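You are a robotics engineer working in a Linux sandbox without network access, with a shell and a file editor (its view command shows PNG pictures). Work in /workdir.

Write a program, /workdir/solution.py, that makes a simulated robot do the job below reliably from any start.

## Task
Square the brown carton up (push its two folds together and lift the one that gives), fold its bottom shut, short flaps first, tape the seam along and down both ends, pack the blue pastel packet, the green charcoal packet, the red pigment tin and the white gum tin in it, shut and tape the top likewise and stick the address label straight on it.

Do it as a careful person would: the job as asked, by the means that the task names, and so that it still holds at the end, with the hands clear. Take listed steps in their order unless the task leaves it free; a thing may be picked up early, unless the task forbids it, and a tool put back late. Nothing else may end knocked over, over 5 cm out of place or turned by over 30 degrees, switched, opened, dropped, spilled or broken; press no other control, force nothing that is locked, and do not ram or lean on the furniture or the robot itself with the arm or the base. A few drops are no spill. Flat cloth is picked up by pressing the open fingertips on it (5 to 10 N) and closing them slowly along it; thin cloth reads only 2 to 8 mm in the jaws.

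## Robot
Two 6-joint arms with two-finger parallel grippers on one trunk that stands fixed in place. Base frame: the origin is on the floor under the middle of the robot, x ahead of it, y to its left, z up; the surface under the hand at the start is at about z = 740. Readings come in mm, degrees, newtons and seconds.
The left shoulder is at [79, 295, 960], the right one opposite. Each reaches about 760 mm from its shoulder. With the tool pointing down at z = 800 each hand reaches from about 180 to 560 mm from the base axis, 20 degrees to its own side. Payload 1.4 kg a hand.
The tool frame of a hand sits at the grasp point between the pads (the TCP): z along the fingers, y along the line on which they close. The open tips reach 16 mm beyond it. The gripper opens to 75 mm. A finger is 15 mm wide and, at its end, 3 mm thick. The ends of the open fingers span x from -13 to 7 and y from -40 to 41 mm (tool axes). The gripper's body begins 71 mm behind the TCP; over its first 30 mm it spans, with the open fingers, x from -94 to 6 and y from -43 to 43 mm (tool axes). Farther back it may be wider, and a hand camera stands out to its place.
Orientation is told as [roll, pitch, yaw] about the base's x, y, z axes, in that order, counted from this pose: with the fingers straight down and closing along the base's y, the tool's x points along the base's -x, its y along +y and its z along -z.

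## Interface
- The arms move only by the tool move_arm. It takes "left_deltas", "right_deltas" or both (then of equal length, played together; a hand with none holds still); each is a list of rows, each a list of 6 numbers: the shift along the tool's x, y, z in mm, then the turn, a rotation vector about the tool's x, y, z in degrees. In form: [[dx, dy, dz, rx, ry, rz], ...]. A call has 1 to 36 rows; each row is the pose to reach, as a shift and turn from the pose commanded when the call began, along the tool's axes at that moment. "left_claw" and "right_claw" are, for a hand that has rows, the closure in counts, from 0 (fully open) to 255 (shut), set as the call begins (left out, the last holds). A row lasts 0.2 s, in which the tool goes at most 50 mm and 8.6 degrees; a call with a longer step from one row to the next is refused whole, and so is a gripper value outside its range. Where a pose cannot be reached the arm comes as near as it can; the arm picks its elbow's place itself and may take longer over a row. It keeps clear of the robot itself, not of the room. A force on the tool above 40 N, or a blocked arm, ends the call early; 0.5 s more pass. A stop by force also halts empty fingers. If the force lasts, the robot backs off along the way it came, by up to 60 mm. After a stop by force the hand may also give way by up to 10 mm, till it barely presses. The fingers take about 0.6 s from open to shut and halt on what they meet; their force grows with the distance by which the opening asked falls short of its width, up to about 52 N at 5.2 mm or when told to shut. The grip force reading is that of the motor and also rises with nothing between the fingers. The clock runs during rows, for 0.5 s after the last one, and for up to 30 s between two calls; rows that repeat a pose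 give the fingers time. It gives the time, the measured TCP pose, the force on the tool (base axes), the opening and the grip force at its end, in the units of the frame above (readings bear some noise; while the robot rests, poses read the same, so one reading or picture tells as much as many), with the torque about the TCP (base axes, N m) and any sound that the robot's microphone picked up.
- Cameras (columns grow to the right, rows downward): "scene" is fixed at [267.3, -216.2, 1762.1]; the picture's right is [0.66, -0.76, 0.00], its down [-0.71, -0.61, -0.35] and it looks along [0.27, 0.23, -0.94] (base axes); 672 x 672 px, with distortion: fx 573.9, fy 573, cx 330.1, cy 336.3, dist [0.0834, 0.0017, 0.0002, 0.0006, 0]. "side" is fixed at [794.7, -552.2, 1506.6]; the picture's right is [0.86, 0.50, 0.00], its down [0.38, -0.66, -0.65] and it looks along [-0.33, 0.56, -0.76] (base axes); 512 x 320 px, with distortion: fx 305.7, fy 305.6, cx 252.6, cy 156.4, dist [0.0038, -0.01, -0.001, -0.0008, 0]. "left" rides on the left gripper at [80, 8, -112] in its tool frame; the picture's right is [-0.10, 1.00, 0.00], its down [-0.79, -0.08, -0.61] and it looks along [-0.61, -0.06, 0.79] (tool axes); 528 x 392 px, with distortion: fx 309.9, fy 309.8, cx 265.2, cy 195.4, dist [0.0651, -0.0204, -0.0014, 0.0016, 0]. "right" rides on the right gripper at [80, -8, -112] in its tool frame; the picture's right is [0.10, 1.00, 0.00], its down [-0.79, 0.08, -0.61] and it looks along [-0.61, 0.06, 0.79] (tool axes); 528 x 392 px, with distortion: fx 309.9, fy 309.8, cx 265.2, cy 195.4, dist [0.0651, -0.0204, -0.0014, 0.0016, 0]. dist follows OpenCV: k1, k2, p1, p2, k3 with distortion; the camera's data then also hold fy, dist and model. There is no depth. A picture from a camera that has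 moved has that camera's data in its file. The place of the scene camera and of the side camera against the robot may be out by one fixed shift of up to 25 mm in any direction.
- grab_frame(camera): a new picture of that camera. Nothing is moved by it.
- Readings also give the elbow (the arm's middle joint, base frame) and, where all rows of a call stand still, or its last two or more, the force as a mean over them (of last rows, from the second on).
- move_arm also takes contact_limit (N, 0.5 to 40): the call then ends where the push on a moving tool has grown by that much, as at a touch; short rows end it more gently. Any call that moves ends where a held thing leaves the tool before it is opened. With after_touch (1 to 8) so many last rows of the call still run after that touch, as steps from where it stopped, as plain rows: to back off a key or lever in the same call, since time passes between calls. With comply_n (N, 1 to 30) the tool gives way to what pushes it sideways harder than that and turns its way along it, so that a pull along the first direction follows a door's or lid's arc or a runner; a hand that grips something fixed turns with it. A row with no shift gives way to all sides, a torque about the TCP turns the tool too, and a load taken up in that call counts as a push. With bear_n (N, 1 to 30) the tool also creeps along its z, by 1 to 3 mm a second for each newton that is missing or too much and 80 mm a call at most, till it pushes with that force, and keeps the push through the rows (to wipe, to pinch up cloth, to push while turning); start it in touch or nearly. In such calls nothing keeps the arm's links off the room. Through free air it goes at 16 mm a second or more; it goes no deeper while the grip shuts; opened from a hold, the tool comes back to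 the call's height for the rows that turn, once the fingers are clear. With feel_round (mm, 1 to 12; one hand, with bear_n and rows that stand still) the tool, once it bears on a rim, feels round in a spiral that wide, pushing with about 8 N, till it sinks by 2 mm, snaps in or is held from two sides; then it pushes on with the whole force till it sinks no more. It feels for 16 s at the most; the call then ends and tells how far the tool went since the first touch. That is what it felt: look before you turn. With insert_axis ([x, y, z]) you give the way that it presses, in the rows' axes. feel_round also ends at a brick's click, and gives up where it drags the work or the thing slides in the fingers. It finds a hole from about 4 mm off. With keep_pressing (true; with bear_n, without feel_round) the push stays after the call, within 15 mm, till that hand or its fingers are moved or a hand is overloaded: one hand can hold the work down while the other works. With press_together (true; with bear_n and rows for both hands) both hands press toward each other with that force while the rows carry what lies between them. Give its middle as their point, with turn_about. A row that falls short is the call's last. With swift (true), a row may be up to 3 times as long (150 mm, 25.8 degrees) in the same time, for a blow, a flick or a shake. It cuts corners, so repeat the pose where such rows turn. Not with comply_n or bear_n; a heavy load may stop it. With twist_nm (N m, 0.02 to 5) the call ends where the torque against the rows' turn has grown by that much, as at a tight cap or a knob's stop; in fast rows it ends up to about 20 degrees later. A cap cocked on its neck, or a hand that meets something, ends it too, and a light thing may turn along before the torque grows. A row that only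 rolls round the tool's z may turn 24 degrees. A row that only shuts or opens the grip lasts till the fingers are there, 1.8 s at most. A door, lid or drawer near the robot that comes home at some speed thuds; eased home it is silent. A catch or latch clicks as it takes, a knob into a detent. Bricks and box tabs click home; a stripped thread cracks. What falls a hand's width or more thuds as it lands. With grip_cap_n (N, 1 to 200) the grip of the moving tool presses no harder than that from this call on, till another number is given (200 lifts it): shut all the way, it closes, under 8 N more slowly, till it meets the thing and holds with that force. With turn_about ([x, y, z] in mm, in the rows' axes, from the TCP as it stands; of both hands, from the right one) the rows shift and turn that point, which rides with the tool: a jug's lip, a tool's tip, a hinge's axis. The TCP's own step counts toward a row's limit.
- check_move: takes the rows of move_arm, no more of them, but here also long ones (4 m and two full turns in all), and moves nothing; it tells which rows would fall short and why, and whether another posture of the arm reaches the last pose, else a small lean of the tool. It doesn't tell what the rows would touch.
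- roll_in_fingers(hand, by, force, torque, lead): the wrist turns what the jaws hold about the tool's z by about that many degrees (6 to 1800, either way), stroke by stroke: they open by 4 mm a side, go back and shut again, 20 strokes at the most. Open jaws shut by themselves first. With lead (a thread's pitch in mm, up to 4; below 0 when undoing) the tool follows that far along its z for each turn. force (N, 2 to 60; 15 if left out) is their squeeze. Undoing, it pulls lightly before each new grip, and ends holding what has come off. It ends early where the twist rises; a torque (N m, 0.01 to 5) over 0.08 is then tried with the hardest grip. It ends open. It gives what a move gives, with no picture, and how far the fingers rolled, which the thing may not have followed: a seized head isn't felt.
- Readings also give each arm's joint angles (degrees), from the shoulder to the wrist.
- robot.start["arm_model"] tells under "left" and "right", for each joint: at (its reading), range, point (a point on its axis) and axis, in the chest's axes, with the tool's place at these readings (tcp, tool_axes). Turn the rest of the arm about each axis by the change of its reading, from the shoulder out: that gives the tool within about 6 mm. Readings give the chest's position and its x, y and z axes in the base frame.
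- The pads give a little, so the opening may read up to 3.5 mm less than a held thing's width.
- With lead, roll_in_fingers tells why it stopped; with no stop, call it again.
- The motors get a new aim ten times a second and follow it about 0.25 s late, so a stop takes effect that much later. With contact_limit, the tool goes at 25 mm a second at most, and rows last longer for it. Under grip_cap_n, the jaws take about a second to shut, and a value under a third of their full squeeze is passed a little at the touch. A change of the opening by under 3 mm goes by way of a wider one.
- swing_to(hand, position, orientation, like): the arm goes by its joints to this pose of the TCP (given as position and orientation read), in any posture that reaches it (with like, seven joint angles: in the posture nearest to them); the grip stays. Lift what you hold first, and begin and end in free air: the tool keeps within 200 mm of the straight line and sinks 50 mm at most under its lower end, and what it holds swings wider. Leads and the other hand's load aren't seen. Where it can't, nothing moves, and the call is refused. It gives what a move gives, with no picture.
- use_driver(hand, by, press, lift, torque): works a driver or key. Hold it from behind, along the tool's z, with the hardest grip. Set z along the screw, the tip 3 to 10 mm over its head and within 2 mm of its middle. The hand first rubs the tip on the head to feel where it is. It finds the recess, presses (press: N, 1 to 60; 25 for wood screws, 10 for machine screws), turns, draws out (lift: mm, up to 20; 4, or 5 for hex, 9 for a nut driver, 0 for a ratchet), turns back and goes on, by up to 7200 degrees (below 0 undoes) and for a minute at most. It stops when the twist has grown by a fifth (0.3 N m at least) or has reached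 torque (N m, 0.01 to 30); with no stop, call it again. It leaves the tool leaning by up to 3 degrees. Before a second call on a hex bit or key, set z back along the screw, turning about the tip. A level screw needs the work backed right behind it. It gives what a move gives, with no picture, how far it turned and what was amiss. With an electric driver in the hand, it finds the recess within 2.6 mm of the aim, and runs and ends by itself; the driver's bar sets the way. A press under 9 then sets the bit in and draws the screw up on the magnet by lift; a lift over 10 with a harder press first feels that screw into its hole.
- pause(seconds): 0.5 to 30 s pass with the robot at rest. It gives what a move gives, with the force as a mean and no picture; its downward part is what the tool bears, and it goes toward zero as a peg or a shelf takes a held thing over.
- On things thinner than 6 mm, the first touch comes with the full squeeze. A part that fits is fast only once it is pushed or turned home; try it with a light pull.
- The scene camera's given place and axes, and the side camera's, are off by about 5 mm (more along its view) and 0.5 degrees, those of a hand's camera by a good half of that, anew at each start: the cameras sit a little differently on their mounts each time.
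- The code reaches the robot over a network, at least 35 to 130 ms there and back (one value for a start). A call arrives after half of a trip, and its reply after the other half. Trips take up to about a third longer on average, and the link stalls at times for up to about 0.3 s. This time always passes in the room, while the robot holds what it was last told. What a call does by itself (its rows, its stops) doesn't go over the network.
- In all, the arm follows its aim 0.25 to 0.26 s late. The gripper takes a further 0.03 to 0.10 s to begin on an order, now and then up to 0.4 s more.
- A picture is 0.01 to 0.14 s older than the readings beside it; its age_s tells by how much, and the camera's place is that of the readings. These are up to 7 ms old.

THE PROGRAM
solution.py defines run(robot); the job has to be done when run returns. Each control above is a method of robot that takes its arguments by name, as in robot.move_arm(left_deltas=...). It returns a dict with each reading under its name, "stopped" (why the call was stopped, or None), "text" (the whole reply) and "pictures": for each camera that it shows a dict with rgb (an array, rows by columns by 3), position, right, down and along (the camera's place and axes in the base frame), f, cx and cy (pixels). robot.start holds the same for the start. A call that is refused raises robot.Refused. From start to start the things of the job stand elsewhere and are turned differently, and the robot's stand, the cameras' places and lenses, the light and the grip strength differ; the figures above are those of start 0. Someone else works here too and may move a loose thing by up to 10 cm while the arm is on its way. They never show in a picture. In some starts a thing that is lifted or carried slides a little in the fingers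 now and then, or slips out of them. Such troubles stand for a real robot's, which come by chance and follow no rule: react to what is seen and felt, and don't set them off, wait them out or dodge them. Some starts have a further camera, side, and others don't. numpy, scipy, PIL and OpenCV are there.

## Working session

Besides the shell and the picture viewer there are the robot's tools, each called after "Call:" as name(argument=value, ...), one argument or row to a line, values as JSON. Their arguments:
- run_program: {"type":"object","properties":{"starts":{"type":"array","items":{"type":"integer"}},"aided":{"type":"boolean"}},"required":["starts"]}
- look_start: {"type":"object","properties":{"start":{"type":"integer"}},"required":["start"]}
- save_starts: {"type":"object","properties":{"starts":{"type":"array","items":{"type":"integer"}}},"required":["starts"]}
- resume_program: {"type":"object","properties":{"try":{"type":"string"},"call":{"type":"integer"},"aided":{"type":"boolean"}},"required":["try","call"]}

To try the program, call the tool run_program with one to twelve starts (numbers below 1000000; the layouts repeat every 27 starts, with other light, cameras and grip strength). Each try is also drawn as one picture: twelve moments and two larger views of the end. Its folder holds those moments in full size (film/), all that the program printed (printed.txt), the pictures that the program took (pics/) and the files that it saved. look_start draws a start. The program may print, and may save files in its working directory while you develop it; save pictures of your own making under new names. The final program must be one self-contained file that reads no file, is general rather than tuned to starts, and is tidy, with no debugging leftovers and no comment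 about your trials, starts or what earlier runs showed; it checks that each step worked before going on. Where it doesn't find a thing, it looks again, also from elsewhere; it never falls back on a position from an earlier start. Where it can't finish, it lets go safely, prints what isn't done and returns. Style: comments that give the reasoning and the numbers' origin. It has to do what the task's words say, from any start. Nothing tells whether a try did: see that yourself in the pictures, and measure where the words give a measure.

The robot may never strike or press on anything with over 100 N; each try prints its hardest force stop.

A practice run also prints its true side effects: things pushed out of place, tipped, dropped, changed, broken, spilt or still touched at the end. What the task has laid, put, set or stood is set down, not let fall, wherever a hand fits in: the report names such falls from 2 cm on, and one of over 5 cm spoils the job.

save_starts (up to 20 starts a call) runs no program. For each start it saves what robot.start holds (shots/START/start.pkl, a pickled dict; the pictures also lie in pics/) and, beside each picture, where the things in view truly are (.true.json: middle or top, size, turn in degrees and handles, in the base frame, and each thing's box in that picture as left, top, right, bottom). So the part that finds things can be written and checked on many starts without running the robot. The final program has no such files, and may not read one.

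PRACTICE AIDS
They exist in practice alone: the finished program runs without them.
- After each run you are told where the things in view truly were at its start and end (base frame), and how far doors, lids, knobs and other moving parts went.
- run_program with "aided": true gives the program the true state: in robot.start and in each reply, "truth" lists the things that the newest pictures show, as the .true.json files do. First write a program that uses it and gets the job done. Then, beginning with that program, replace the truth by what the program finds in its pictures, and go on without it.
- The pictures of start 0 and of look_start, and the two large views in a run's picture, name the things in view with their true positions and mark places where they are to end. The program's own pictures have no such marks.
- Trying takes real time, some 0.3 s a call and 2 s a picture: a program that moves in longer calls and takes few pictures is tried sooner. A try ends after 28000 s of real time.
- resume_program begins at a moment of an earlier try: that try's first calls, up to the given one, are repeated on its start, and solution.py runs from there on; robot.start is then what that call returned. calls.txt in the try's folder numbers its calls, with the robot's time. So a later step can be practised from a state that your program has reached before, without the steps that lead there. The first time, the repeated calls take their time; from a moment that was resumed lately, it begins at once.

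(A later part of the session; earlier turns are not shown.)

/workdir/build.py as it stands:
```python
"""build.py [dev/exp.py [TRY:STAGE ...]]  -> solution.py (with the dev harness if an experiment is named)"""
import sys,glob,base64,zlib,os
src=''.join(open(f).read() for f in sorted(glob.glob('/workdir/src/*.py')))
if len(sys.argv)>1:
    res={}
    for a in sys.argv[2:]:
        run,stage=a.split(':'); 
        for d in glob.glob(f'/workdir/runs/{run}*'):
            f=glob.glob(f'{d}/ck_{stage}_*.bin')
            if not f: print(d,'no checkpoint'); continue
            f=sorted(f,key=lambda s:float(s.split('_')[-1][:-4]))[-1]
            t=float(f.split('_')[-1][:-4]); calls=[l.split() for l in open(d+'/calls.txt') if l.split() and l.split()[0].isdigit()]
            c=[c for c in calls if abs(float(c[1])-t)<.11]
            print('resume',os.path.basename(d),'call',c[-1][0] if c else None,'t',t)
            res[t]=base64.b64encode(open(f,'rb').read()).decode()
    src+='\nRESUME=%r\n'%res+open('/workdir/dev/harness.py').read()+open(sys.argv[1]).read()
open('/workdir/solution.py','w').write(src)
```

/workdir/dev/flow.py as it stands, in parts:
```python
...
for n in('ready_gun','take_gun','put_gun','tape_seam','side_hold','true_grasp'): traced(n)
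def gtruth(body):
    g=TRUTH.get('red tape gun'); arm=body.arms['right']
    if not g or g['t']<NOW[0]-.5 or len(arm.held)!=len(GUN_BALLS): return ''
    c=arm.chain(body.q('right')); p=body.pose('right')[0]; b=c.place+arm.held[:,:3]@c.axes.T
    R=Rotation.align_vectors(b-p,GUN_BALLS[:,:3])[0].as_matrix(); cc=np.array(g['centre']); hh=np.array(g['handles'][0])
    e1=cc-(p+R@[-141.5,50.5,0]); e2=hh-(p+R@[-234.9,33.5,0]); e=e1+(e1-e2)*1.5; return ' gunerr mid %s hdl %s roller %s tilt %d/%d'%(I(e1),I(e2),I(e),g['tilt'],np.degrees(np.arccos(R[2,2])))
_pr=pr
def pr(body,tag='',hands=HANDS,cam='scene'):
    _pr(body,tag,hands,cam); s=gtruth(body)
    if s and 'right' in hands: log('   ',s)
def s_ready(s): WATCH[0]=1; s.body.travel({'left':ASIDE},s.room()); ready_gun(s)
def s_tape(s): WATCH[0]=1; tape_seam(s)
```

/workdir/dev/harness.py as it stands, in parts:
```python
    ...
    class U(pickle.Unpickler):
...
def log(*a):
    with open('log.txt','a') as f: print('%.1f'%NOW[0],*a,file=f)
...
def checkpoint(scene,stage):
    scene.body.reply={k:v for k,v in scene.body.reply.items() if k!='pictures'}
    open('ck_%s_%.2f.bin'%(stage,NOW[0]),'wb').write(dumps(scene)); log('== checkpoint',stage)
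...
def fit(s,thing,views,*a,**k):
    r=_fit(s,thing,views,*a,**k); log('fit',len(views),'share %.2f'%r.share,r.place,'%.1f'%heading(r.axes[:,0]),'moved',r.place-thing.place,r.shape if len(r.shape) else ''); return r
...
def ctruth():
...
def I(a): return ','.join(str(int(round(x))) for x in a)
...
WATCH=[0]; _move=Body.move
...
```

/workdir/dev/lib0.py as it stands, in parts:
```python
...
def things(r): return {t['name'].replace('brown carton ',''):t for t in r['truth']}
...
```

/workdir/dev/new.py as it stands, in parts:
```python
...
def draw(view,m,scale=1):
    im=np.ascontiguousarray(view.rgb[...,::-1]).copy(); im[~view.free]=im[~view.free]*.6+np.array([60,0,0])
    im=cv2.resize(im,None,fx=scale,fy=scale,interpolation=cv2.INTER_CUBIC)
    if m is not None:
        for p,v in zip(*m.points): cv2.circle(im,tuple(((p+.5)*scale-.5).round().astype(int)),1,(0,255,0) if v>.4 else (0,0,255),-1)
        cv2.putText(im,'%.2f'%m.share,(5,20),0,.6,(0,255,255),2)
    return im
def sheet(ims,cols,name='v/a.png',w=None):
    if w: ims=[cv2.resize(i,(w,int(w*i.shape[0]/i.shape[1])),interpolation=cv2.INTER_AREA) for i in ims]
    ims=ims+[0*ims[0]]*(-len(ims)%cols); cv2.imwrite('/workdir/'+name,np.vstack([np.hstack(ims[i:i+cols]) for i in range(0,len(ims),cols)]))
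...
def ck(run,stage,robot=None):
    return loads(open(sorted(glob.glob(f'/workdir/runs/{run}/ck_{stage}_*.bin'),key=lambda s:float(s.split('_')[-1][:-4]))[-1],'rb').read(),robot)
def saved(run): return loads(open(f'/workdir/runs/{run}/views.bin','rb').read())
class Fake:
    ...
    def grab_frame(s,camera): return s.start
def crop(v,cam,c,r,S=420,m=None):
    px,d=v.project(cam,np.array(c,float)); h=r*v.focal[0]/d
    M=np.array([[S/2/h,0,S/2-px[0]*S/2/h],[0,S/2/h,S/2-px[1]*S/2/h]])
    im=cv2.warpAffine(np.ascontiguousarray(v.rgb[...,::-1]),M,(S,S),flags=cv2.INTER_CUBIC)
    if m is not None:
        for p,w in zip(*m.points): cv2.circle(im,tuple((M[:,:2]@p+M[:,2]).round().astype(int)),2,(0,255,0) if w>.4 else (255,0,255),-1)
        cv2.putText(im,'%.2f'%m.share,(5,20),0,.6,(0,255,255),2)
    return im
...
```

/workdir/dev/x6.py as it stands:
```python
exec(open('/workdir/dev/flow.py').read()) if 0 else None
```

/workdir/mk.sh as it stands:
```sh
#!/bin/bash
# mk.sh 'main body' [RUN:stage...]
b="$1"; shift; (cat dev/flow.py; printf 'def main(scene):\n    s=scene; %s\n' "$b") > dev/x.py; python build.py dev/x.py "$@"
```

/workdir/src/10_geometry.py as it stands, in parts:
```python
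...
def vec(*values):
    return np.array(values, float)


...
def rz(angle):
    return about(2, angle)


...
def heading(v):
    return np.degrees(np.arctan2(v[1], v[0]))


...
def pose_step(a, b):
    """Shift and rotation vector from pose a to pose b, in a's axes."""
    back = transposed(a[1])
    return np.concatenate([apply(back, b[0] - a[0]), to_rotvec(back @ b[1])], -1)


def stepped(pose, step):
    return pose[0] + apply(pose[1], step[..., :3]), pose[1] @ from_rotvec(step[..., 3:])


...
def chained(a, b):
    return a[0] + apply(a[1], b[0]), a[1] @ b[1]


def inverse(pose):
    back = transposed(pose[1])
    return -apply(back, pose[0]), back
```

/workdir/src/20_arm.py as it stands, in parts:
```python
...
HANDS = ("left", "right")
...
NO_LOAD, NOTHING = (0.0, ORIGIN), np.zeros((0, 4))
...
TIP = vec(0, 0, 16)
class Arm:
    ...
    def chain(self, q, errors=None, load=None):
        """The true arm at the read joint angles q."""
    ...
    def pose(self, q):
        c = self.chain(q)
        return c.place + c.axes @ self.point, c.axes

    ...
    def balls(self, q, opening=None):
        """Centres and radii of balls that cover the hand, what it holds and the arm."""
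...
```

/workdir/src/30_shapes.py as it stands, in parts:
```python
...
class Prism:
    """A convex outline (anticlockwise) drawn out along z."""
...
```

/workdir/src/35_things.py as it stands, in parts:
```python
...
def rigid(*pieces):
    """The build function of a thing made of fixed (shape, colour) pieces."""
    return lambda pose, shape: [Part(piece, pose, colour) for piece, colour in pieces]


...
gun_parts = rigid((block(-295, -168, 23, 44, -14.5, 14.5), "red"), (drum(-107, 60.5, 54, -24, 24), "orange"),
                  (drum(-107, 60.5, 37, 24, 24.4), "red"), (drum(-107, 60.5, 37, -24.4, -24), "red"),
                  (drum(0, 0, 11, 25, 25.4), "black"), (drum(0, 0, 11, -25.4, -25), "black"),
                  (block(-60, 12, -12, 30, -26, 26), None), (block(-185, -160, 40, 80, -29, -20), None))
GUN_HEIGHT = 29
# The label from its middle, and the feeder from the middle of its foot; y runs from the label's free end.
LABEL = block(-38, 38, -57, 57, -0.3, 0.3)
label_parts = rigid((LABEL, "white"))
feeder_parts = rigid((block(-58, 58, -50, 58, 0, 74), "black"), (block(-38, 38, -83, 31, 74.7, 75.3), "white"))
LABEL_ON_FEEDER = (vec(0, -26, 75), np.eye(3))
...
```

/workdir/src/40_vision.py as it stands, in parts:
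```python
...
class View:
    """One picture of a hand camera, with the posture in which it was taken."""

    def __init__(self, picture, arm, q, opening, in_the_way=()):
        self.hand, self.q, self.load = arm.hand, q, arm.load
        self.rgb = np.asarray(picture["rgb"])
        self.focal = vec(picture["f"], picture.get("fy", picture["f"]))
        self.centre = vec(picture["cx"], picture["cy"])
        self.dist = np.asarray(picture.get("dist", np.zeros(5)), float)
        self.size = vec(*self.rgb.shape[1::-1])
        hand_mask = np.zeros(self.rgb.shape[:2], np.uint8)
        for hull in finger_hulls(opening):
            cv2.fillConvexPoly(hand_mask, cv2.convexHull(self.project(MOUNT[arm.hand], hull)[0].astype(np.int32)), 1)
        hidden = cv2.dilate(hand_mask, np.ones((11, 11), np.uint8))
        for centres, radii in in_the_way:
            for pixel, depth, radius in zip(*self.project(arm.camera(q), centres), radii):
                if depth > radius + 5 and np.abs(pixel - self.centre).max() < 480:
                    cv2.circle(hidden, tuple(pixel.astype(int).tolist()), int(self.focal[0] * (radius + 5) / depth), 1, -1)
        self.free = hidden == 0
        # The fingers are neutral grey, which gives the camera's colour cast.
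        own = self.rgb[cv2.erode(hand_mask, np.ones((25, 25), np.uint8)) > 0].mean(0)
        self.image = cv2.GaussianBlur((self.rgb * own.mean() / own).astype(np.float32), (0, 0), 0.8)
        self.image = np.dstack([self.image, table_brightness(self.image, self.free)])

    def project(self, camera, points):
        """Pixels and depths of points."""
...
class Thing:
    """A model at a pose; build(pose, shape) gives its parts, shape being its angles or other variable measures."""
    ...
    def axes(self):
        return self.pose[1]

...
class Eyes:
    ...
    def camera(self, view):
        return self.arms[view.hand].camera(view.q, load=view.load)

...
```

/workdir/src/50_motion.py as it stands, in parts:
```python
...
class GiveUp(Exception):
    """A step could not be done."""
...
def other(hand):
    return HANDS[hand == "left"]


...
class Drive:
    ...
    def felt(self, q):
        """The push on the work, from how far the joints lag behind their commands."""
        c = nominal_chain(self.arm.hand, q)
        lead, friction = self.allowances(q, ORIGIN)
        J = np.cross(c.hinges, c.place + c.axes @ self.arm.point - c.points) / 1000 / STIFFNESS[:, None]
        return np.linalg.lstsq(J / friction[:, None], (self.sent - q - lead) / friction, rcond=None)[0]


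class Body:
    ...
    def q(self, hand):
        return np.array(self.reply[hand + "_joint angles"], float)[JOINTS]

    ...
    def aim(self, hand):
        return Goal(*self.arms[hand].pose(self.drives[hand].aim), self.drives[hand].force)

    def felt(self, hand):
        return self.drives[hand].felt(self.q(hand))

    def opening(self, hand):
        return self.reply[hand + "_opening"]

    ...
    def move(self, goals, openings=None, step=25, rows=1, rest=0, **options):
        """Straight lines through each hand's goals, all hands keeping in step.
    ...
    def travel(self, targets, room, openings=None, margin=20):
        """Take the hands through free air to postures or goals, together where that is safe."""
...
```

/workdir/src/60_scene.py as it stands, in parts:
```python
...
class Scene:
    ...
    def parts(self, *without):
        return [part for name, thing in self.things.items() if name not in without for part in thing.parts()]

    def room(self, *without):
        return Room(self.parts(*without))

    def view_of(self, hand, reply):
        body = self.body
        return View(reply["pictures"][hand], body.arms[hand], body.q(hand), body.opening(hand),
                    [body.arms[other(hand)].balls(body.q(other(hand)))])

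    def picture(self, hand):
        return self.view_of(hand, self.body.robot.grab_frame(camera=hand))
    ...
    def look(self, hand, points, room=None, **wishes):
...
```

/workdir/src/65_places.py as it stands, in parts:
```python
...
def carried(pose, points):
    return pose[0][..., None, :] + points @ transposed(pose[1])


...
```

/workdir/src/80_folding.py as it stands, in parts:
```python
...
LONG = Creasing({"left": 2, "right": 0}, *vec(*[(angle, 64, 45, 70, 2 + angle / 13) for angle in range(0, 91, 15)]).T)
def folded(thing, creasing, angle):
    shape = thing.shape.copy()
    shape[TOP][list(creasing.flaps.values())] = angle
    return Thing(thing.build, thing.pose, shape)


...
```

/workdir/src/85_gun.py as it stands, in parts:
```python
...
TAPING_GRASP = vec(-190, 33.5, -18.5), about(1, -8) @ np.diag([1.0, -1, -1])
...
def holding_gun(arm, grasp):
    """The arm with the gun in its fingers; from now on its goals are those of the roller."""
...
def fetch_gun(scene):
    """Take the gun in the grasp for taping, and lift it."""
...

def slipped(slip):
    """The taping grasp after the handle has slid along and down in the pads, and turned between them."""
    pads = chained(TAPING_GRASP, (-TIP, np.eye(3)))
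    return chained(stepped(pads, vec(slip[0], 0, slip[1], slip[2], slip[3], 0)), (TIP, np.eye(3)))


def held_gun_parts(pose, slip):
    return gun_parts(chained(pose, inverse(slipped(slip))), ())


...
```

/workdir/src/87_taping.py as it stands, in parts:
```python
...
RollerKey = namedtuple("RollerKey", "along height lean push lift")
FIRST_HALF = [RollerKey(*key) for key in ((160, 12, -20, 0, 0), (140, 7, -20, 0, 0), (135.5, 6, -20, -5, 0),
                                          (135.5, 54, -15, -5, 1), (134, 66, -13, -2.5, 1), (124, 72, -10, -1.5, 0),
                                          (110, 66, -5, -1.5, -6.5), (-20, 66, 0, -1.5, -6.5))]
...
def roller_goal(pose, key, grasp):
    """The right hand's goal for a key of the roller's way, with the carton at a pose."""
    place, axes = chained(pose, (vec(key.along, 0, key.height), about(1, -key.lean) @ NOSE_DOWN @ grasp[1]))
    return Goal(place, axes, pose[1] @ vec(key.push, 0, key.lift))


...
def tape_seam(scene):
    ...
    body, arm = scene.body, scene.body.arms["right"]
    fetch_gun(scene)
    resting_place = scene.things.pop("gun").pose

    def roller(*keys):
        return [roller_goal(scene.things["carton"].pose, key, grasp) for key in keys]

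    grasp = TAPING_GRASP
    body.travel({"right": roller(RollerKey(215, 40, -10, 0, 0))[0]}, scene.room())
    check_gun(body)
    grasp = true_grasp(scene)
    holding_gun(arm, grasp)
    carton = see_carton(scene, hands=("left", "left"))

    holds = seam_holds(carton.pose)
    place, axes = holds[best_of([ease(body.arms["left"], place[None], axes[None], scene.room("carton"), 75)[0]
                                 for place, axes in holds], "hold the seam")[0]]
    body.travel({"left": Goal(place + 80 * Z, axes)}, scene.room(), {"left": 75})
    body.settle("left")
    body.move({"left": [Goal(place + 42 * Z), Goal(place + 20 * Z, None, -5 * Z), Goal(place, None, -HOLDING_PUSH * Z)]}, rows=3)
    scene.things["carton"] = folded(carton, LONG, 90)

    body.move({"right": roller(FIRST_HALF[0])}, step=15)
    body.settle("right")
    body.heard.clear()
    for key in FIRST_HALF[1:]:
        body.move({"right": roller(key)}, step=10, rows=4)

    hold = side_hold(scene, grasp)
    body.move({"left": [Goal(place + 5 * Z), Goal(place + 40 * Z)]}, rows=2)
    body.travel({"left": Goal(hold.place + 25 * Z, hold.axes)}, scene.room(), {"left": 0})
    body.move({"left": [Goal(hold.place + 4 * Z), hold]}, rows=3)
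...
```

```bash
cd /workdir && cut -c1-170 runs/043_start5/log.txt | sed -n '/> tape_seam/,$p' | grep -v "^[0-9.]* *R [0-9].*e [-0-9,]* F [-0-9,]* |.*NOPE" | sed 's/ up 0,-100,0//; s/ up 0,100,0//' | tail -62
```

```text
434.1 > tape_seam
434.1 > take_gun
440.2 fit 1 share 0.72 [ 700.9 -533.2  769. ] 30.0 moved [-0.9 -4.7  0. ] 
441.4  R 517,-597,794 e -3,2,-1 F 0,-1,-3 rw=91
446.2  R 519,-597,754 e -1,2,4 F 1,0,-2 
449.8  R 699,-527,784 e -2,5,2 F -2,0,2 
449.8      gunerr mid -18,-2,-5 hdl -19,-2,-4 roller -18,-1,-6 tilt 1/0
451.6  R 700,-530,842 e -1,3,3 F -3,0,2 rw=91
451.6      gunerr mid -19,-1,-4 hdl -19,-1,-3 roller -18,-2,-6 tilt 0/0
458.0 > true_grasp
458.0 fit 1 share 0.63 [ 707.7 -247.3 1095.4] 177.8 moved [0. 0. 0.] [4.  1.  0.8 7.9]
458.0 > see_carton
466.5 fit 2 share 0.74 [482.7 -80.3 876.5] -41.0 moved [-0.2 -2.7  0. ] [ 92.3   0.    0.    0.    0.   51.7  99.1  50.3 102. ]
475.8  L 421,-26,927 e -2,2,-4 F 1,-1,-13 | c 469,-78,876 hd -40 bbf=90 fbf=89 lbf=101 lw=91 rbf=101
477.8  R 598,-188,878 e -5,-3,-11 F 1,1,-3 | c 469,-78,876 hd -40 bbf=90 fbf=90 lbf=101 lw=91 rbf=101
477.8      gunerr mid -15,1,4 hdl -7,10,3 roller -27,-14,6 tilt 81/88
482.5  R 591,-172,889 e 3,1,6 F 1,1,-1 | c 469,-78,876 hd -40 bbf=90 fbf=90 lbf=101 lw=91 rbf=101 rw=91
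482.5      gunerr mid -13,0,4 hdl -5,10,3 roller -25,-15,5 tilt 83/90
484.0  R 584,-162,891 e 0,7,9 F -3,4,-1 | c 469,-77,876 hd -40 bbf=91 fbf=90 lbf=101 lw=91 rbf=101 rw=91
484.0      gunerr mid -12,-2,3 hdl -5,8,3 roller -23,-18,4 tilt 83/90
485.7  R 545,-139,944 e -40,30,14 F -1,0,0 | c 469,-77,876 hd -40 bbf=91 fbf=91 lbf=101 lw=91 rbf=101 rw=91
485.7      gunerr mid -17,3,2 hdl -8,13,0 roller -30,-11,4 tilt 81/88
487.4  R 552,-146,953 e -32,23,10 F 0,0,0 | c 469,-77,876 hd -40 bbf=91 fbf=91 lbf=101 lw=91 rbf=101 rw=91
487.4      gunerr mid -14,3,3 hdl -7,13,1 roller -26,-12,4 tilt 82/89
488.9  R 563,-152,954 e -13,10,5 F 2,2,-3 | c 469,-77,876 hd -40 bbf=91 fbf=91 lbf=101 lw=91 rbf=101 rw=91
488.9      gunerr mid -13,2,2 hdl -6,11,1 roller -25,-13,4 tilt 82/89
490.4  R 542,-144,937 e -23,9,-6 F 1,2,-8 | c 469,-77,876 hd -40 bbf=91 fbf=91 lbf=101 lw=91 rbf=101 rw=91
490.4      gunerr mid -13,1,3 hdl -5,10,2 roller -25,-12,4 tilt 80/87
493.6  R 445,-59,936 e -23,9,-6 F 1,2,-7 | c 469,-77,876 hd -40 bbf=91 fbf=91 lbf=101 lw=91 rbf=101 rw=91
493.6      gunerr mid -13,1,4 hdl -5,11,3 roller -25,-13,6 tilt 81/87
493.6 > side_hold
495.6  L 425,-29,971 e 3,-1,0 F -3,3,5 | c 469,-77,876 hd -40 bbf=88 fbf=91 lbf=101 lw=91 rbf=101 rw=91
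501.4  L 510,-31,925 e -3,-1,-5 F 0,-1,-10 | c 469,-77,876 hd -40 bbf=91 fbf=91 lbf=101 lw=91 rbf=101 rw=91
503.4  R 408,-19,936 e -18,12,-7 F 0,-1,-4 | c 469,-77,876 hd -40 bbf=91 fbf=91 lbf=101 lw=91 rbf=101 rw=91
503.4      gunerr mid -12,2,4 hdl -5,12,3 roller -23,-13,6 tilt 82/88
504.8  R 371,3,910 e -33,15,-32 F 0,-1,0 | c 469,-77,876 hd -40 bbf=91 fbf=59 lbf=101 lw=91 rbf=101 rw=91
504.8      gunerr mid -16,3,3 hdl -8,13,1 roller -27,-12,5 tilt 80/85
506.3  R 381,-12,930 e -5,-16,-14 F -6,2,8 | c 477,-83,876 hd -38 bbf=90 fbf=54 lbf=101 lw=92 rbf=100 rw=92
506.3      gunerr mid -12,-1,3 hdl -1,8,3 roller -27,-14,2 tilt 85/90
507.8  R 389,-26,944 e 12,-38,5 F -9,4,7 | c 477,-84,876 hd -38 bbf=90 fbf=44 lbf=101 lw=92 rbf=100 rw=92
507.8      gunerr mid -12,-2,2 hdl 0,5,4 roller -29,-12,-2 tilt 90/94
509.3  R 396,-36,950 e 16,-45,28 F -4,2,2 | c 477,-88,876 hd -36 bbf=90 fbf=40 lbf=101 lw=92 rbf=100 rw=92
509.3      gunerr mid -13,-1,1 hdl 0,5,6 roller -33,-9,-5 tilt 93/97
510.9  R 402,-32,940 e 22,-40,58 F 0,1,-5 | c 477,-89,876 hd -36 bbf=90 fbf=43 lbf=101 lw=92 rbf=100 rw=92
510.9      gunerr mid -14,-1,1 hdl 0,5,6 roller -34,-10,-6 tilt 95/99
512.6  R 416,-13,932 e 36,-22,49 F 4,2,-8 | c 485,-92,876 hd -34 bbf=90 fbf=44 lbf=101 lw=92 rbf=100 rw=92
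512.6      gunerr mid -19,-1,5 hdl -1,14,5 roller -47,-24,4 tilt 82/94
514.1  R 362,12,891 e 3,-16,1 F -2,1,3 | c 486,-92,876 hd -34 bbf=90 fbf=44 lbf=101 lw=92 rbf=100 rw=92
514.1      gunerr mid -18,-2,4 hdl 1,14,1 roller -45,-27,8 tilt 79/89
515.8  L 514,-29,965 e 1,1,-5 F -1,1,0 | c 484,-94,876 hd -34 bbf=54 fbf=44 lbf=101 lw=92 rbf=100 rw=92
525.8 > put_gun
527.4  R 698,-530,786 e -3,3,3 F 1,0,1 rbf=100 rw=88
527.4      gunerr mid -13,0,13 hdl -10,2,-14 roller -18,-3,54 tilt 16/0
531.8  R 704,-529,780 e 3,4,11 F 1,0,0 rbf=100 rw=88
531.8      gunerr mid -13,-1,8 hdl -11,-1,-9 roller -15,-2,33 tilt 11/0
533.1  R 530,-594,752 e 5,2,0 F 0,0,0 rbf=100 rw=88
536.6  R 533,-594,817 e 7,2,-5 F -3,1,6 rbf=100 rw=88
536.6 fit 1 share 0.70 [ 703.9 -529.9  769. ] 30.9 moved [3.  3.2 0. ] 
536.6 == checkpoint taped
536.6 taped rbf=100 rw=88
```

View /workdir/runs/043_start5/film.png

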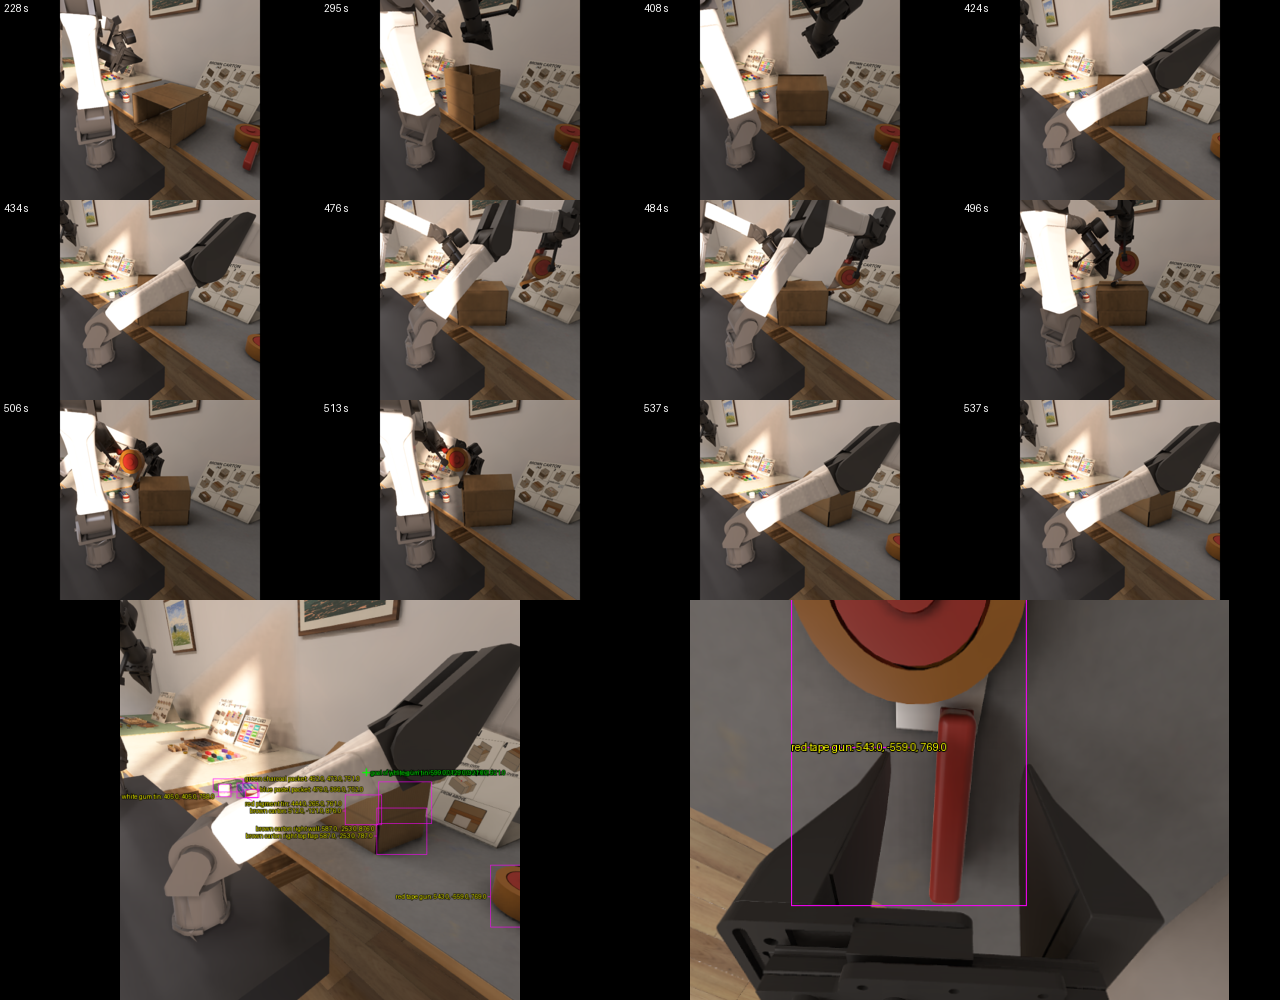

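```bash
cd /workdir && cat > dev/g9.py <<'E'
exec(open('/workdir/dev/new.py').read())
s=ck('043_start5','taped'); V,T=saved('043_start5'); print([(v.hand,round(t)) for v,c,t in V])
v=[v for v,c,t in V if 457<t<459][0]; arm=holding_gun(s.body.arms['right'],TAPING_GRASP)
tips=chained(arm.chain(v.q),(TIP,np.eye(3))); ims=[]
for sp in((4,3,1.5,6),(4,3,.1,.1)):
    f=s.eyes.fit(Thing(held_gun_parts,tips,np.zeros(4)),[v],np.r_[np.zeros(6),sp]); print(f.shape,f.share,f.spread); ims.append(draw(v,f.matches[0]))
ims+=[draw(v,None) for v,c,t in V if 459<t<470]
sheet(ims,2)
E
python dev/g9.py
```

```text
[('right', 413), ('right', 434), ('right', 440), ('right', 458), ('left', 464), ('left', 466), ('right', 537)]
[3.85 0.96 0.89 7.77] 0.5910303060414227 [0.   0.   0.   0.   0.   0.   2.38 2.47 0.62 0.42]
[-0.22 -0.85  0.03  0.03] 0.4304115804770319 [0.   0.   0.   0.   0.   0.   2.42 2.44 0.1  0.1 ]
```

View /workdir/v/a.png

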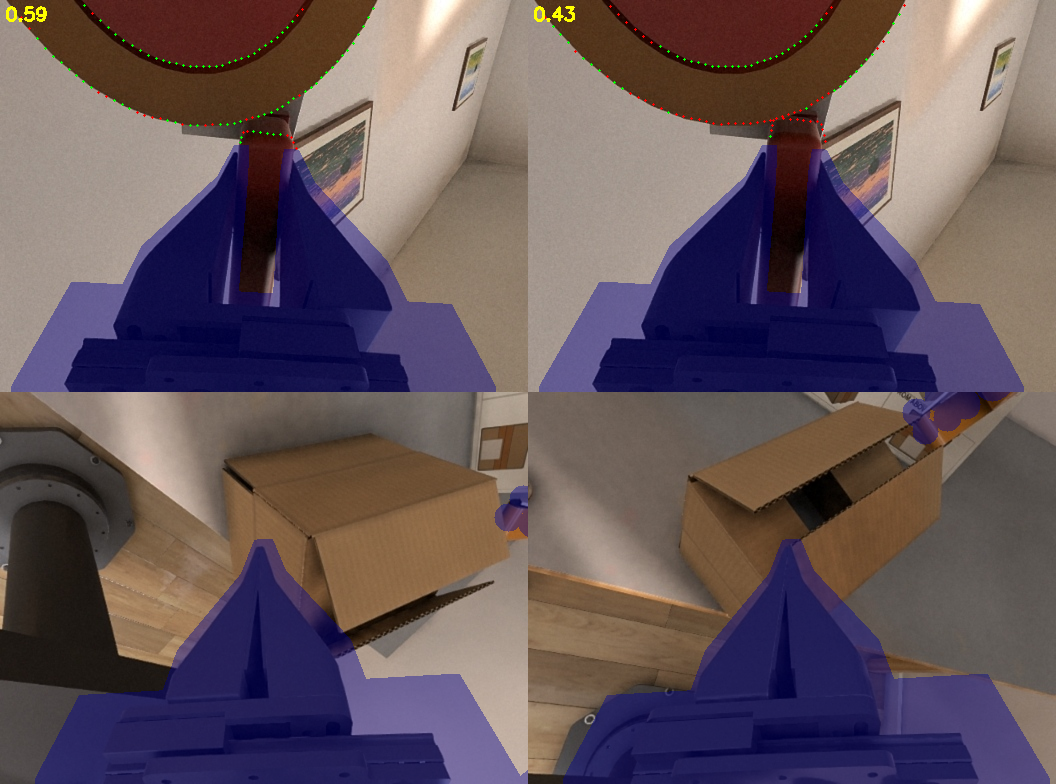

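```bash
cd /workdir && python - <<'E'
p='/workdir/src/60_scene.py'; s=open(p).read()
s=s.replace('''        body = self.body
        return View(reply["pictures"][hand], body.arms[hand], body.q(hand), body.opening(hand),
                    [body.arms[other(hand)].balls(body.q(other(hand)))])''','''        body = self.body
        # The other arm is masked out, but not what it holds.
        bare = copy(body.arms[other(hand)])
        bare.held = NOTHING
        return View(reply["pictures"][hand], body.arms[hand], body.q(hand), body.opening(hand), bare.balls(body.q(other(hand))))''')
open(p,'w').write(s)
p='/workdir/src/40_vision.py'; s=open(p).read()
s=s.replace("opening, in_the_way=()):","opening, other_arm):")
s=s.replace('''        for centres, radii in in_the_way:
            for pixel, depth, radius in zip(*self.project(arm.camera(q), centres), radii):
                if depth > radius + 5 and np.abs(pixel - self.centre).max() < 480:
                    cv2.circle(hidden, tuple(pixel.astype(int).tolist()), int(self.focal[0] * (radius + 5) / depth), 1, -1)
''','''        for pixel, depth, radius in zip(*self.project(arm.camera(q), other_arm[0]), other_arm[1]):
            if depth > radius + 5 and np.abs(pixel - self.centre).max() < 480:
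                cv2.circle(hidden, tuple(pixel.astype(int).tolist()), int(self.focal[0] * (radius + 5) / depth), 1, -1)
''')
open(p,'w').write(s)
E
cat >> dev/flow.py <<'E'
def s_gunviews(s):
    WATCH[0]=1; fetch_gun(s); s.gun_rest=s.things.pop('gun').pose; b=s.body
    b.travel({'right':roller_goal(s.things['carton'].pose,RollerKey(150,150,-10,0,0),TAPING_GRASP)},s.room()); pr(b,'ready',['right'])
    p,R=b.pose('right'); pts=carried((p,R@TAPING_GRASP[1].T),vec((0,0,0),(-60,0,0),(-107,110,0),(-160,60,0),(-200,33,0))); V=[]
    for k in range(4): V.append(s.look('left',pts,distances=(260,400),unlike=V))
E
./mk.sh "stages(s,*FIRST,('ready',s_ready),('gv',s_gunviews))" 043:ready
```

```text
resume 043_start5 call 275 t 434.1
```

Call:
resume_program(
  try="043_start5",
  call=275,
  aided=true,
)

```text
start 5: the program ran to its end; ended at 469 s after 25 calls; force stops 0; side effects: parcel gun is still touched; picture: runs/044_start5/film.png
truly, at the start (base frame, mm): brown carton middle [515.0, -101.0, 742.0], turned -89.0 degrees; blue pastel packet middle [484.0, 115.0, 752.0], turned 65.0 degrees; brown carton inside top [470.0, -102.0, 828.0], turned -89.0 degrees; green charcoal packet middle [400.0, 133.0, 751.0], turned 95.0 degrees; red pigment tin middle [655.0, 101.0, 761.0], turned -96.0 degrees; white gum tin middle [640.0, 170.0, 758.0], turned -20.0 degrees; address label middle [763.0, 154.0, 815.0], turned -55.0 degrees; brown carton left bottom flap middle [425.0, -67.0, 749.0], turned to 0.0 degrees (shut 90.0, open 0.0); brown carton front bottom flap middle [421.0, -102.0, 742.0], turned to 0.0 degrees (shut 90.0, open 0.0); brown carton back bottom flap middle [423.0, -272.0, 752.0], turned to 0.0 degrees (shut 90.0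, open 0.0); brown carton left wall middle [515.0, -66.0, 749.0], turned to 2.0 degrees (shut 90.0, open 0.0); brown carton right bottom flap middle [427.0, -307.0, 745.0], turned to -0.0 degrees (shut 90.0, open 0.0); brown carton back wall middle [517.0, -271.0, 752.0], turned to 178.0 degrees (shut 90.0, open 0.0); brown carton right wall middle [517.0, -306.0, 745.0], turned to 2.0 degrees (shut 90.0, open 0.0); brown carton left top flap middle [604.0, -65.0, 749.0], turned to 0.0 degrees (shut 90.0, open 0.0); brown carton front top flap middle [609.0, -100.0, 742.0], turned to 0.0 degrees (shut 90.0, open 0.0)
truly, at the end (base frame, mm): brown carton middle [413.0, -146.0, 876.0], turned -41.0 degrees; blue pastel packet middle [479.0, 366.0, 752.0], turned 76.0 degrees; red pigment tin middle [444.0, 265.0, 761.0], turned -23.0 degrees; address label middle [763.0, 154.0, 815.0], turned -55.0 degrees; red tape gun middle [643.0, -217.0, 1179.0], turned 122.0 degrees; brown carton back bottom flap middle [500.0, -38.0, 953.0], turned to 52.9 degrees (shut 90.0, open 0.0); brown carton front bottom flap middle [436.0, -120.0, 953.0], turned to 52.8 degrees (shut 90.0, open 0.0); brown carton right bottom flap middle [528.0, -131.0, 915.0], turned to 100.6 degrees (shut 90.0, open 0.0); brown carton right wall middle [561.0, -158.0, 876.0], turned to 91.4 degrees (shut 90.0, open 0.0); brown carton back wall middle [523.0, -11.0, 876.0], turned to 88.6 degrees (shut 90.0, open 0.0); brown carton left wall middle [376.0, 1.0, 876.0], turned to 91.4 degrees (shut 90.0, open 0.0); brown carton right top flap middle [560.0, -158.0, 787.0], turned to 0.2 degrees (shut 90.0, open 0.0)
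truly, parts that move: brown carton left bottom flap turns from 90 (shut) to 0 (open) degrees: 0 at the start, 0 to 101.4 on the way, 101.4 at the end; brown carton front bottom flap turns from 90 (shut) to 0 (open) degrees: 0 at the start, 0 to 52.8 on the way, 52.8 at the end; brown carton back bottom flap turns from 90 (shut) to 0 (open) degrees: 0 at the start, 0 to 52.9 on the way, 52.9 at the end; brown carton left wall turns from 90 (shut) to 0 (open) degrees: 2 at the start, 2 to 91.4 on the way, 91.4 at the end; brown carton right bottom flap turns from 90 (shut) to 0 (open) degrees: -0 at the start, -0 to 100.6 on the way, 100.6 at the end; brown carton back wall turns from 90 (shut) to 0 (open) degrees: 178 at the start, 88.6 to 178 on the way, 88.6 at the end; brown carton right wall turns from 90 (shut) to 0 (open) degrees: 2 at the start, 2 to 91.4 on the way, 91.4 at the end; brown carton left top flap turns from 90 (shut) to 0 (open) degrees: 0 at the start, 0 to 0.9 on the way, 0.9 at the end
```

```bash
cd /workdir && grep gunerr runs/044_start5/log.txt | tail -2; cat > dev/g9.py <<'E'
exec(open('/workdir/dev/new.py').read())
s=ck('044_start5','gv'); V,T=saved('044_start5'); V=[v for v,c,t in V if v.hand=='left']; arm=s.body.arms['right']
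tips=chained(arm.chain(s.body.q('right')),(TIP,np.eye(3))); ims=[]
for vs in (V,V[:2],V[2:]):
    f=s.eyes.fit(Thing(held_gun_parts,tips,np.zeros(4)),vs,np.r_[np.zeros(6),4,3,1.5,6]); print(f.shape,f.share,f.spread[6:])
    if not ims: ims=[crop(v,s.eyes.camera(v),carried(chained(tips,inverse(TAPING_GRASP)),vec(-110,40,0))[0],170,480,f.matches[k]) for k,v in enumerate(V)]
sheet(ims,2)
E
python dev/g9.py
```

```text
451.7      gunerr mid -20,-2,-4 hdl -19,-3,-2 roller -21,-1,-6 tilt 0/0
458.2      gunerr mid -8,5,9 hdl -9,4,10 roller -6,5,9 tilt 92/91
[ 4.52 -2.34 -2.63  0.08] 0.4767483341250648 [1.26 2.41 0.39 0.2 ]
[ 3.54 -1.93 -3.87 -0.64] 0.551962068221004 [1.49 2.44 0.43 0.24]
[ 3.76 -1.97 -0.82  0.27] 0.4529048519354921 [1.48 2.42 0.48 0.27]
```

View /workdir/v/a.png

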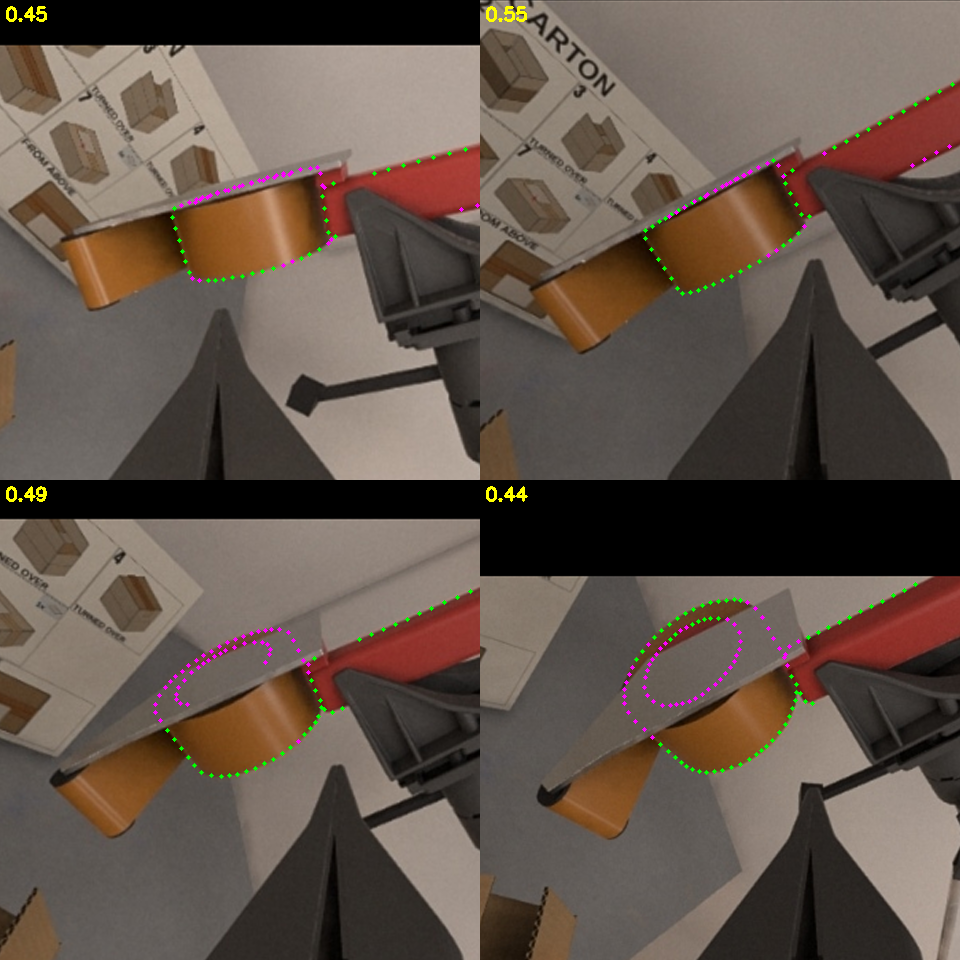

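```bash
cd /workdir && cat > dev/g10.py <<'E'
exec(open('/workdir/dev/new.py').read())
s=ck('044_start5','gv'); V,T=saved('044_start5'); V=[v for v,c,t in V if v.hand=='left']; arm=s.body.arms['right']
tips=chained(arm.chain(s.body.q('right')),(TIP,np.eye(3)))
f=s.eyes.fit(Thing(gun_parts,chained(tips,inverse(TAPING_GRASP))),V,np.r_[5,5,5,3,3,3]); print(pose_step(chained(tips,inverse(TAPING_GRASP)),f.pose),f.share)
# rectify onto planes z=-27 (views 3,2) and z=24 (view 2) and y-plane
gx,gy=np.meshgrid(np.arange(-230,30,.5),np.arange(125,-35,-.5)); ims=[]
for k,z in((3,-28),(2,-28),(3,24),(2,24)):
    v=V[k]; P=carried(f.pose,np.stack([gx,gy,0*gx+z],-1).reshape(-1,3)); px=v.project(f.matches[k].camera,P)[0].reshape(*gx.shape,2).astype('f4')
    im=cv2.remap(np.ascontiguousarray(v.rgb[...,::-1]),px[...,0],px[...,1],cv2.INTER_CUBIC); im=(255*(im/255)**.7).astype('u1')
    for x in range(-200,30,50): cv2.line(im,(2*(x+230),0),(2*(x+230),320),(255,255,0),1); cv2.putText(im,str(x),(2*(x+230),12),0,.4,(0,0,255))
    for y in range(0,125,50): cv2.line(im,(0,2*(125-y)),(520,2*(125-y)),(255,255,0),1); cv2.putText(im,str(y),(0,2*(125-y)),0,.4,(0,0,255))
    ims.append(im)
sheet(ims,2)
E
python dev/g10.py
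```

```text
[-3.92  0.95 -5.08  2.39 -0.19  1.34] 0.48481208198886877
```

View /workdir/v/a.png

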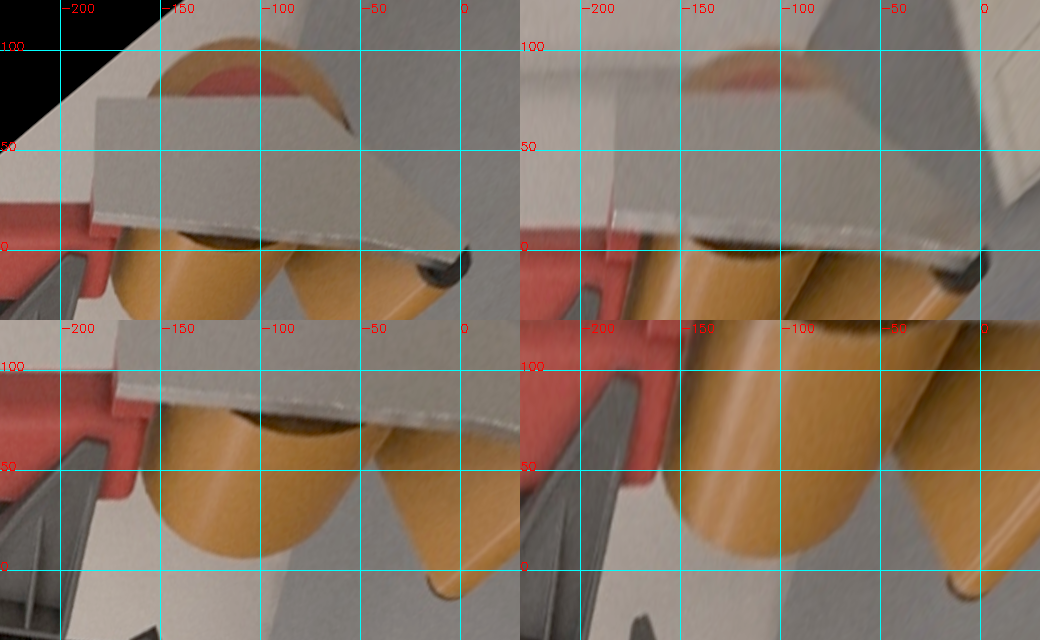

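```bash
cd /workdir && python - <<'E'
p='/workdir/src/35_things.py'; s=open(p).read()
s=s.replace('''GUN_HEIGHT = 29
''','''GUN_HEIGHT = 29
# What shows only when the gun is held up: the steel plate on which it lies, and the tape round the roller.
gun_underside_parts = rigid((Prism([(-183, 15), (0, -6), (4, 2), (-75, 77), (-183, 77)], -29, -26), "pale"),
                            (Prism([(-53, 60), (-10.5, -6.5), (-5, -11.5), (3, -12), (10, -7), (12, 2)], -24, 24), "orange"))
''')
open(p,'w').write(s)
p='/workdir/src/85_gun.py'; s=open(p).read()
i=s.index('def slipped(slip)')
s=s[:i]+'''def held_gun_parts(pads, slip):
    """The gun in the taping grasp with the TCP at a pose, after it has slid and turned between the pads."""
    pose = chained(stepped(pads, slip), inverse(chained(TAPING_GRASP, (-TIP, np.eye(3)))))
    return gun_parts(pose, ()) + gun_underside_parts(pose, ())


def true_grasp(scene):
    """How the gun sits in the fingers, as the left camera shows it: its weight may have turned it between the pads."""
    arm, views = scene.body.arms["right"], []
    pads = arm.chain(scene.body.q("right"))[:2]
    gun = Thing(held_gun_parts, pads, np.zeros(6))
    points = carried(gun.parts()[0].pose, vec((10, 0, 0), (-50, 0, 0), (-107, 110, 0), (-160, 40, 0), (-220, 33, 0)))
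    for count in range(5):
        views.append(scene.look("left", points, distances=(260, 400), unlike=views))
        if count:
            found = scene.eyes.fit(gun, views, np.r_[np.zeros(6), 6, 2, 4, 2, 8, 1.5])
            if found.share > 0.5:
                return chained(inverse(found.parts()[0].pose), chained(pads, (TIP, np.eye(3))))
    raise GiveUp("the gun was not seen in the fingers")
'''
open(p,'w').write(s)
E
cat > dev/g9.py <<'E'
exec(open('/workdir/dev/new.py').read())
s=ck('044_start5','gv'); V,T=saved('044_start5'); V=[v for v,c,t in V if v.hand=='left']; arm=s.body.arms['right']
pads=arm.chain(s.body.q('right'))[:2]; ims=[]
for vs in (V,V[:2],V[2:],V[1:3]):
    g=Thing(held_gun_parts,pads,np.zeros(6)); f=s.eyes.fit(g,vs,np.r_[np.zeros(6),6,2,4,2,8,1.5]); print(f.shape,f.share,f.spread[6:],f.parts()[0].pose[0]-g.parts()[0].pose[0])
    if not ims: ims=[crop(v,s.eyes.camera(v),carried(g.parts()[0].pose,vec(-110,40,0))[0],150,330,f.matches[k]) for k,v in enumerate(V)]
sheet(ims,4)
E
python dev/g9.py
```

```text
[-5.9   0.42  3.52  1.62 -0.25 -1.28] 0.6096940651583123 [1.36 1.78 2.84 0.35 0.2  0.27] [7.68 1.13 4.02]
[-6.37  0.94  3.06  0.73 -0.31 -2.41] 0.7216476695762667 [1.54 1.79 2.88 0.41 0.23 0.42] [ 9.37 -1.28  3.66]
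[-4.44  0.25  3.64  3.   -0.12 -0.76] 0.5763896846189629 [1.57 1.78 2.87 0.37 0.26 0.31] [7.02 2.1  2.89]
[-4.64  0.67  2.69  2.17  0.09 -1.4 ] 0.6143650783330609 [1.63 1.79 2.88 0.4  0.24 0.38] [ 6.66 -0.41  2.71]
```

View /workdir/v/a.png

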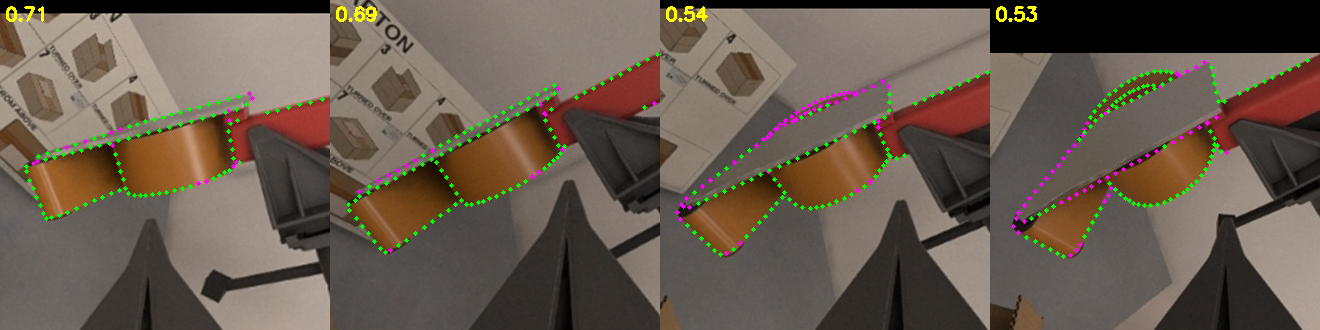

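```bash
cd /workdir && python - <<'E'
p='/workdir/src/87_taping.py'; s=open(p).read()
s=s.replace("RollerKey(215, 40, -10, 0, 0)","RollerKey(170, 130, -10, 0, 0)")
s=s.replace('''    body.move({"right": roller(FIRST_HALF[0])}, step=15)
''','''    body.move({"right": roller(RollerKey(175, 60, -15, 0, 0), FIRST_HALF[0])}, step=15)
''')
s=s.replace("(135.5, 54, -15, -5, 1), (134, 66, -13, -2.5, 1)","(135.5, 46, -15, -5, 0), (135, 62, -13, -2.5, 0)")
s=s.replace('''    scene.things["carton"] = folded(carton, LONG, 90)
''','''    scene.things["carton"] = folded(carton, LONG, 90)
    checkpoint(scene, "held")
''')
open(p,'w').write(s)
p='/workdir/dev/flow.py'; s=open(p).read()
i=s.index("def gtruth"); j=s.index("def s_ready")
s=s[:i]+'''def gtruth(body):
    g=TRUTH.get('red tape gun'); arm=body.arms['right']; c0,R0,ang=ctruth()
    if not g or g['t']<NOW[0]-.5 or len(arm.held)!=len(GUN_BALLS) or c0 is None: return ''
    c=arm.chain(body.q('right')); p=body.pose('right')[0]; b=c.place+arm.held[:,:3]@c.axes.T
    R=Rotation.align_vectors(b-p,GUN_BALLS[:,:3])[0].as_matrix(); cc=np.array(g['centre']); hh=np.array(g['handles'][0])
    e1=cc-(p+R@[-141.5,50.5,0]); e2=hh-(p+R@[-234.9,33.5,0]); e=e1+(e1-e2)*1.5; U=rz(heading(R0[:,0]))
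    return 'roller %s tilt %d phi %d e %s F %s c %s/%d'%(I((p+e-c0)@U),g['tilt'],np.degrees(np.arctan2(R[:,0]@U[:,0],-R[2,0])),I((p-body.aim('right').place)@U),I(body.felt('right')@U),I(c0[:2]),heading(R0[:,0]))+' f %s,%s'%tuple(max(ang.get(a+'bf',0),0) if ang.get(a+'tf',0)<20 else ang.get(a+'tf') for a in 'fb')
_pr=pr
def pr(body,tag='',hands=HANDS,cam='scene'):
    body.robot.grab_frame(camera=cam); s=gtruth(body)
    if s and list(hands)==['right']: log(tag,s)
    else: _pr(body,tag,hands,cam)
'''+s[j:]
open(p,'w').write(s)
E
./mk.sh "stages(s,*FIRST,('ready',s_ready),('taped',s_tape))" 043:ready
```

```text
resume 043_start5 call 275 t 434.1
```

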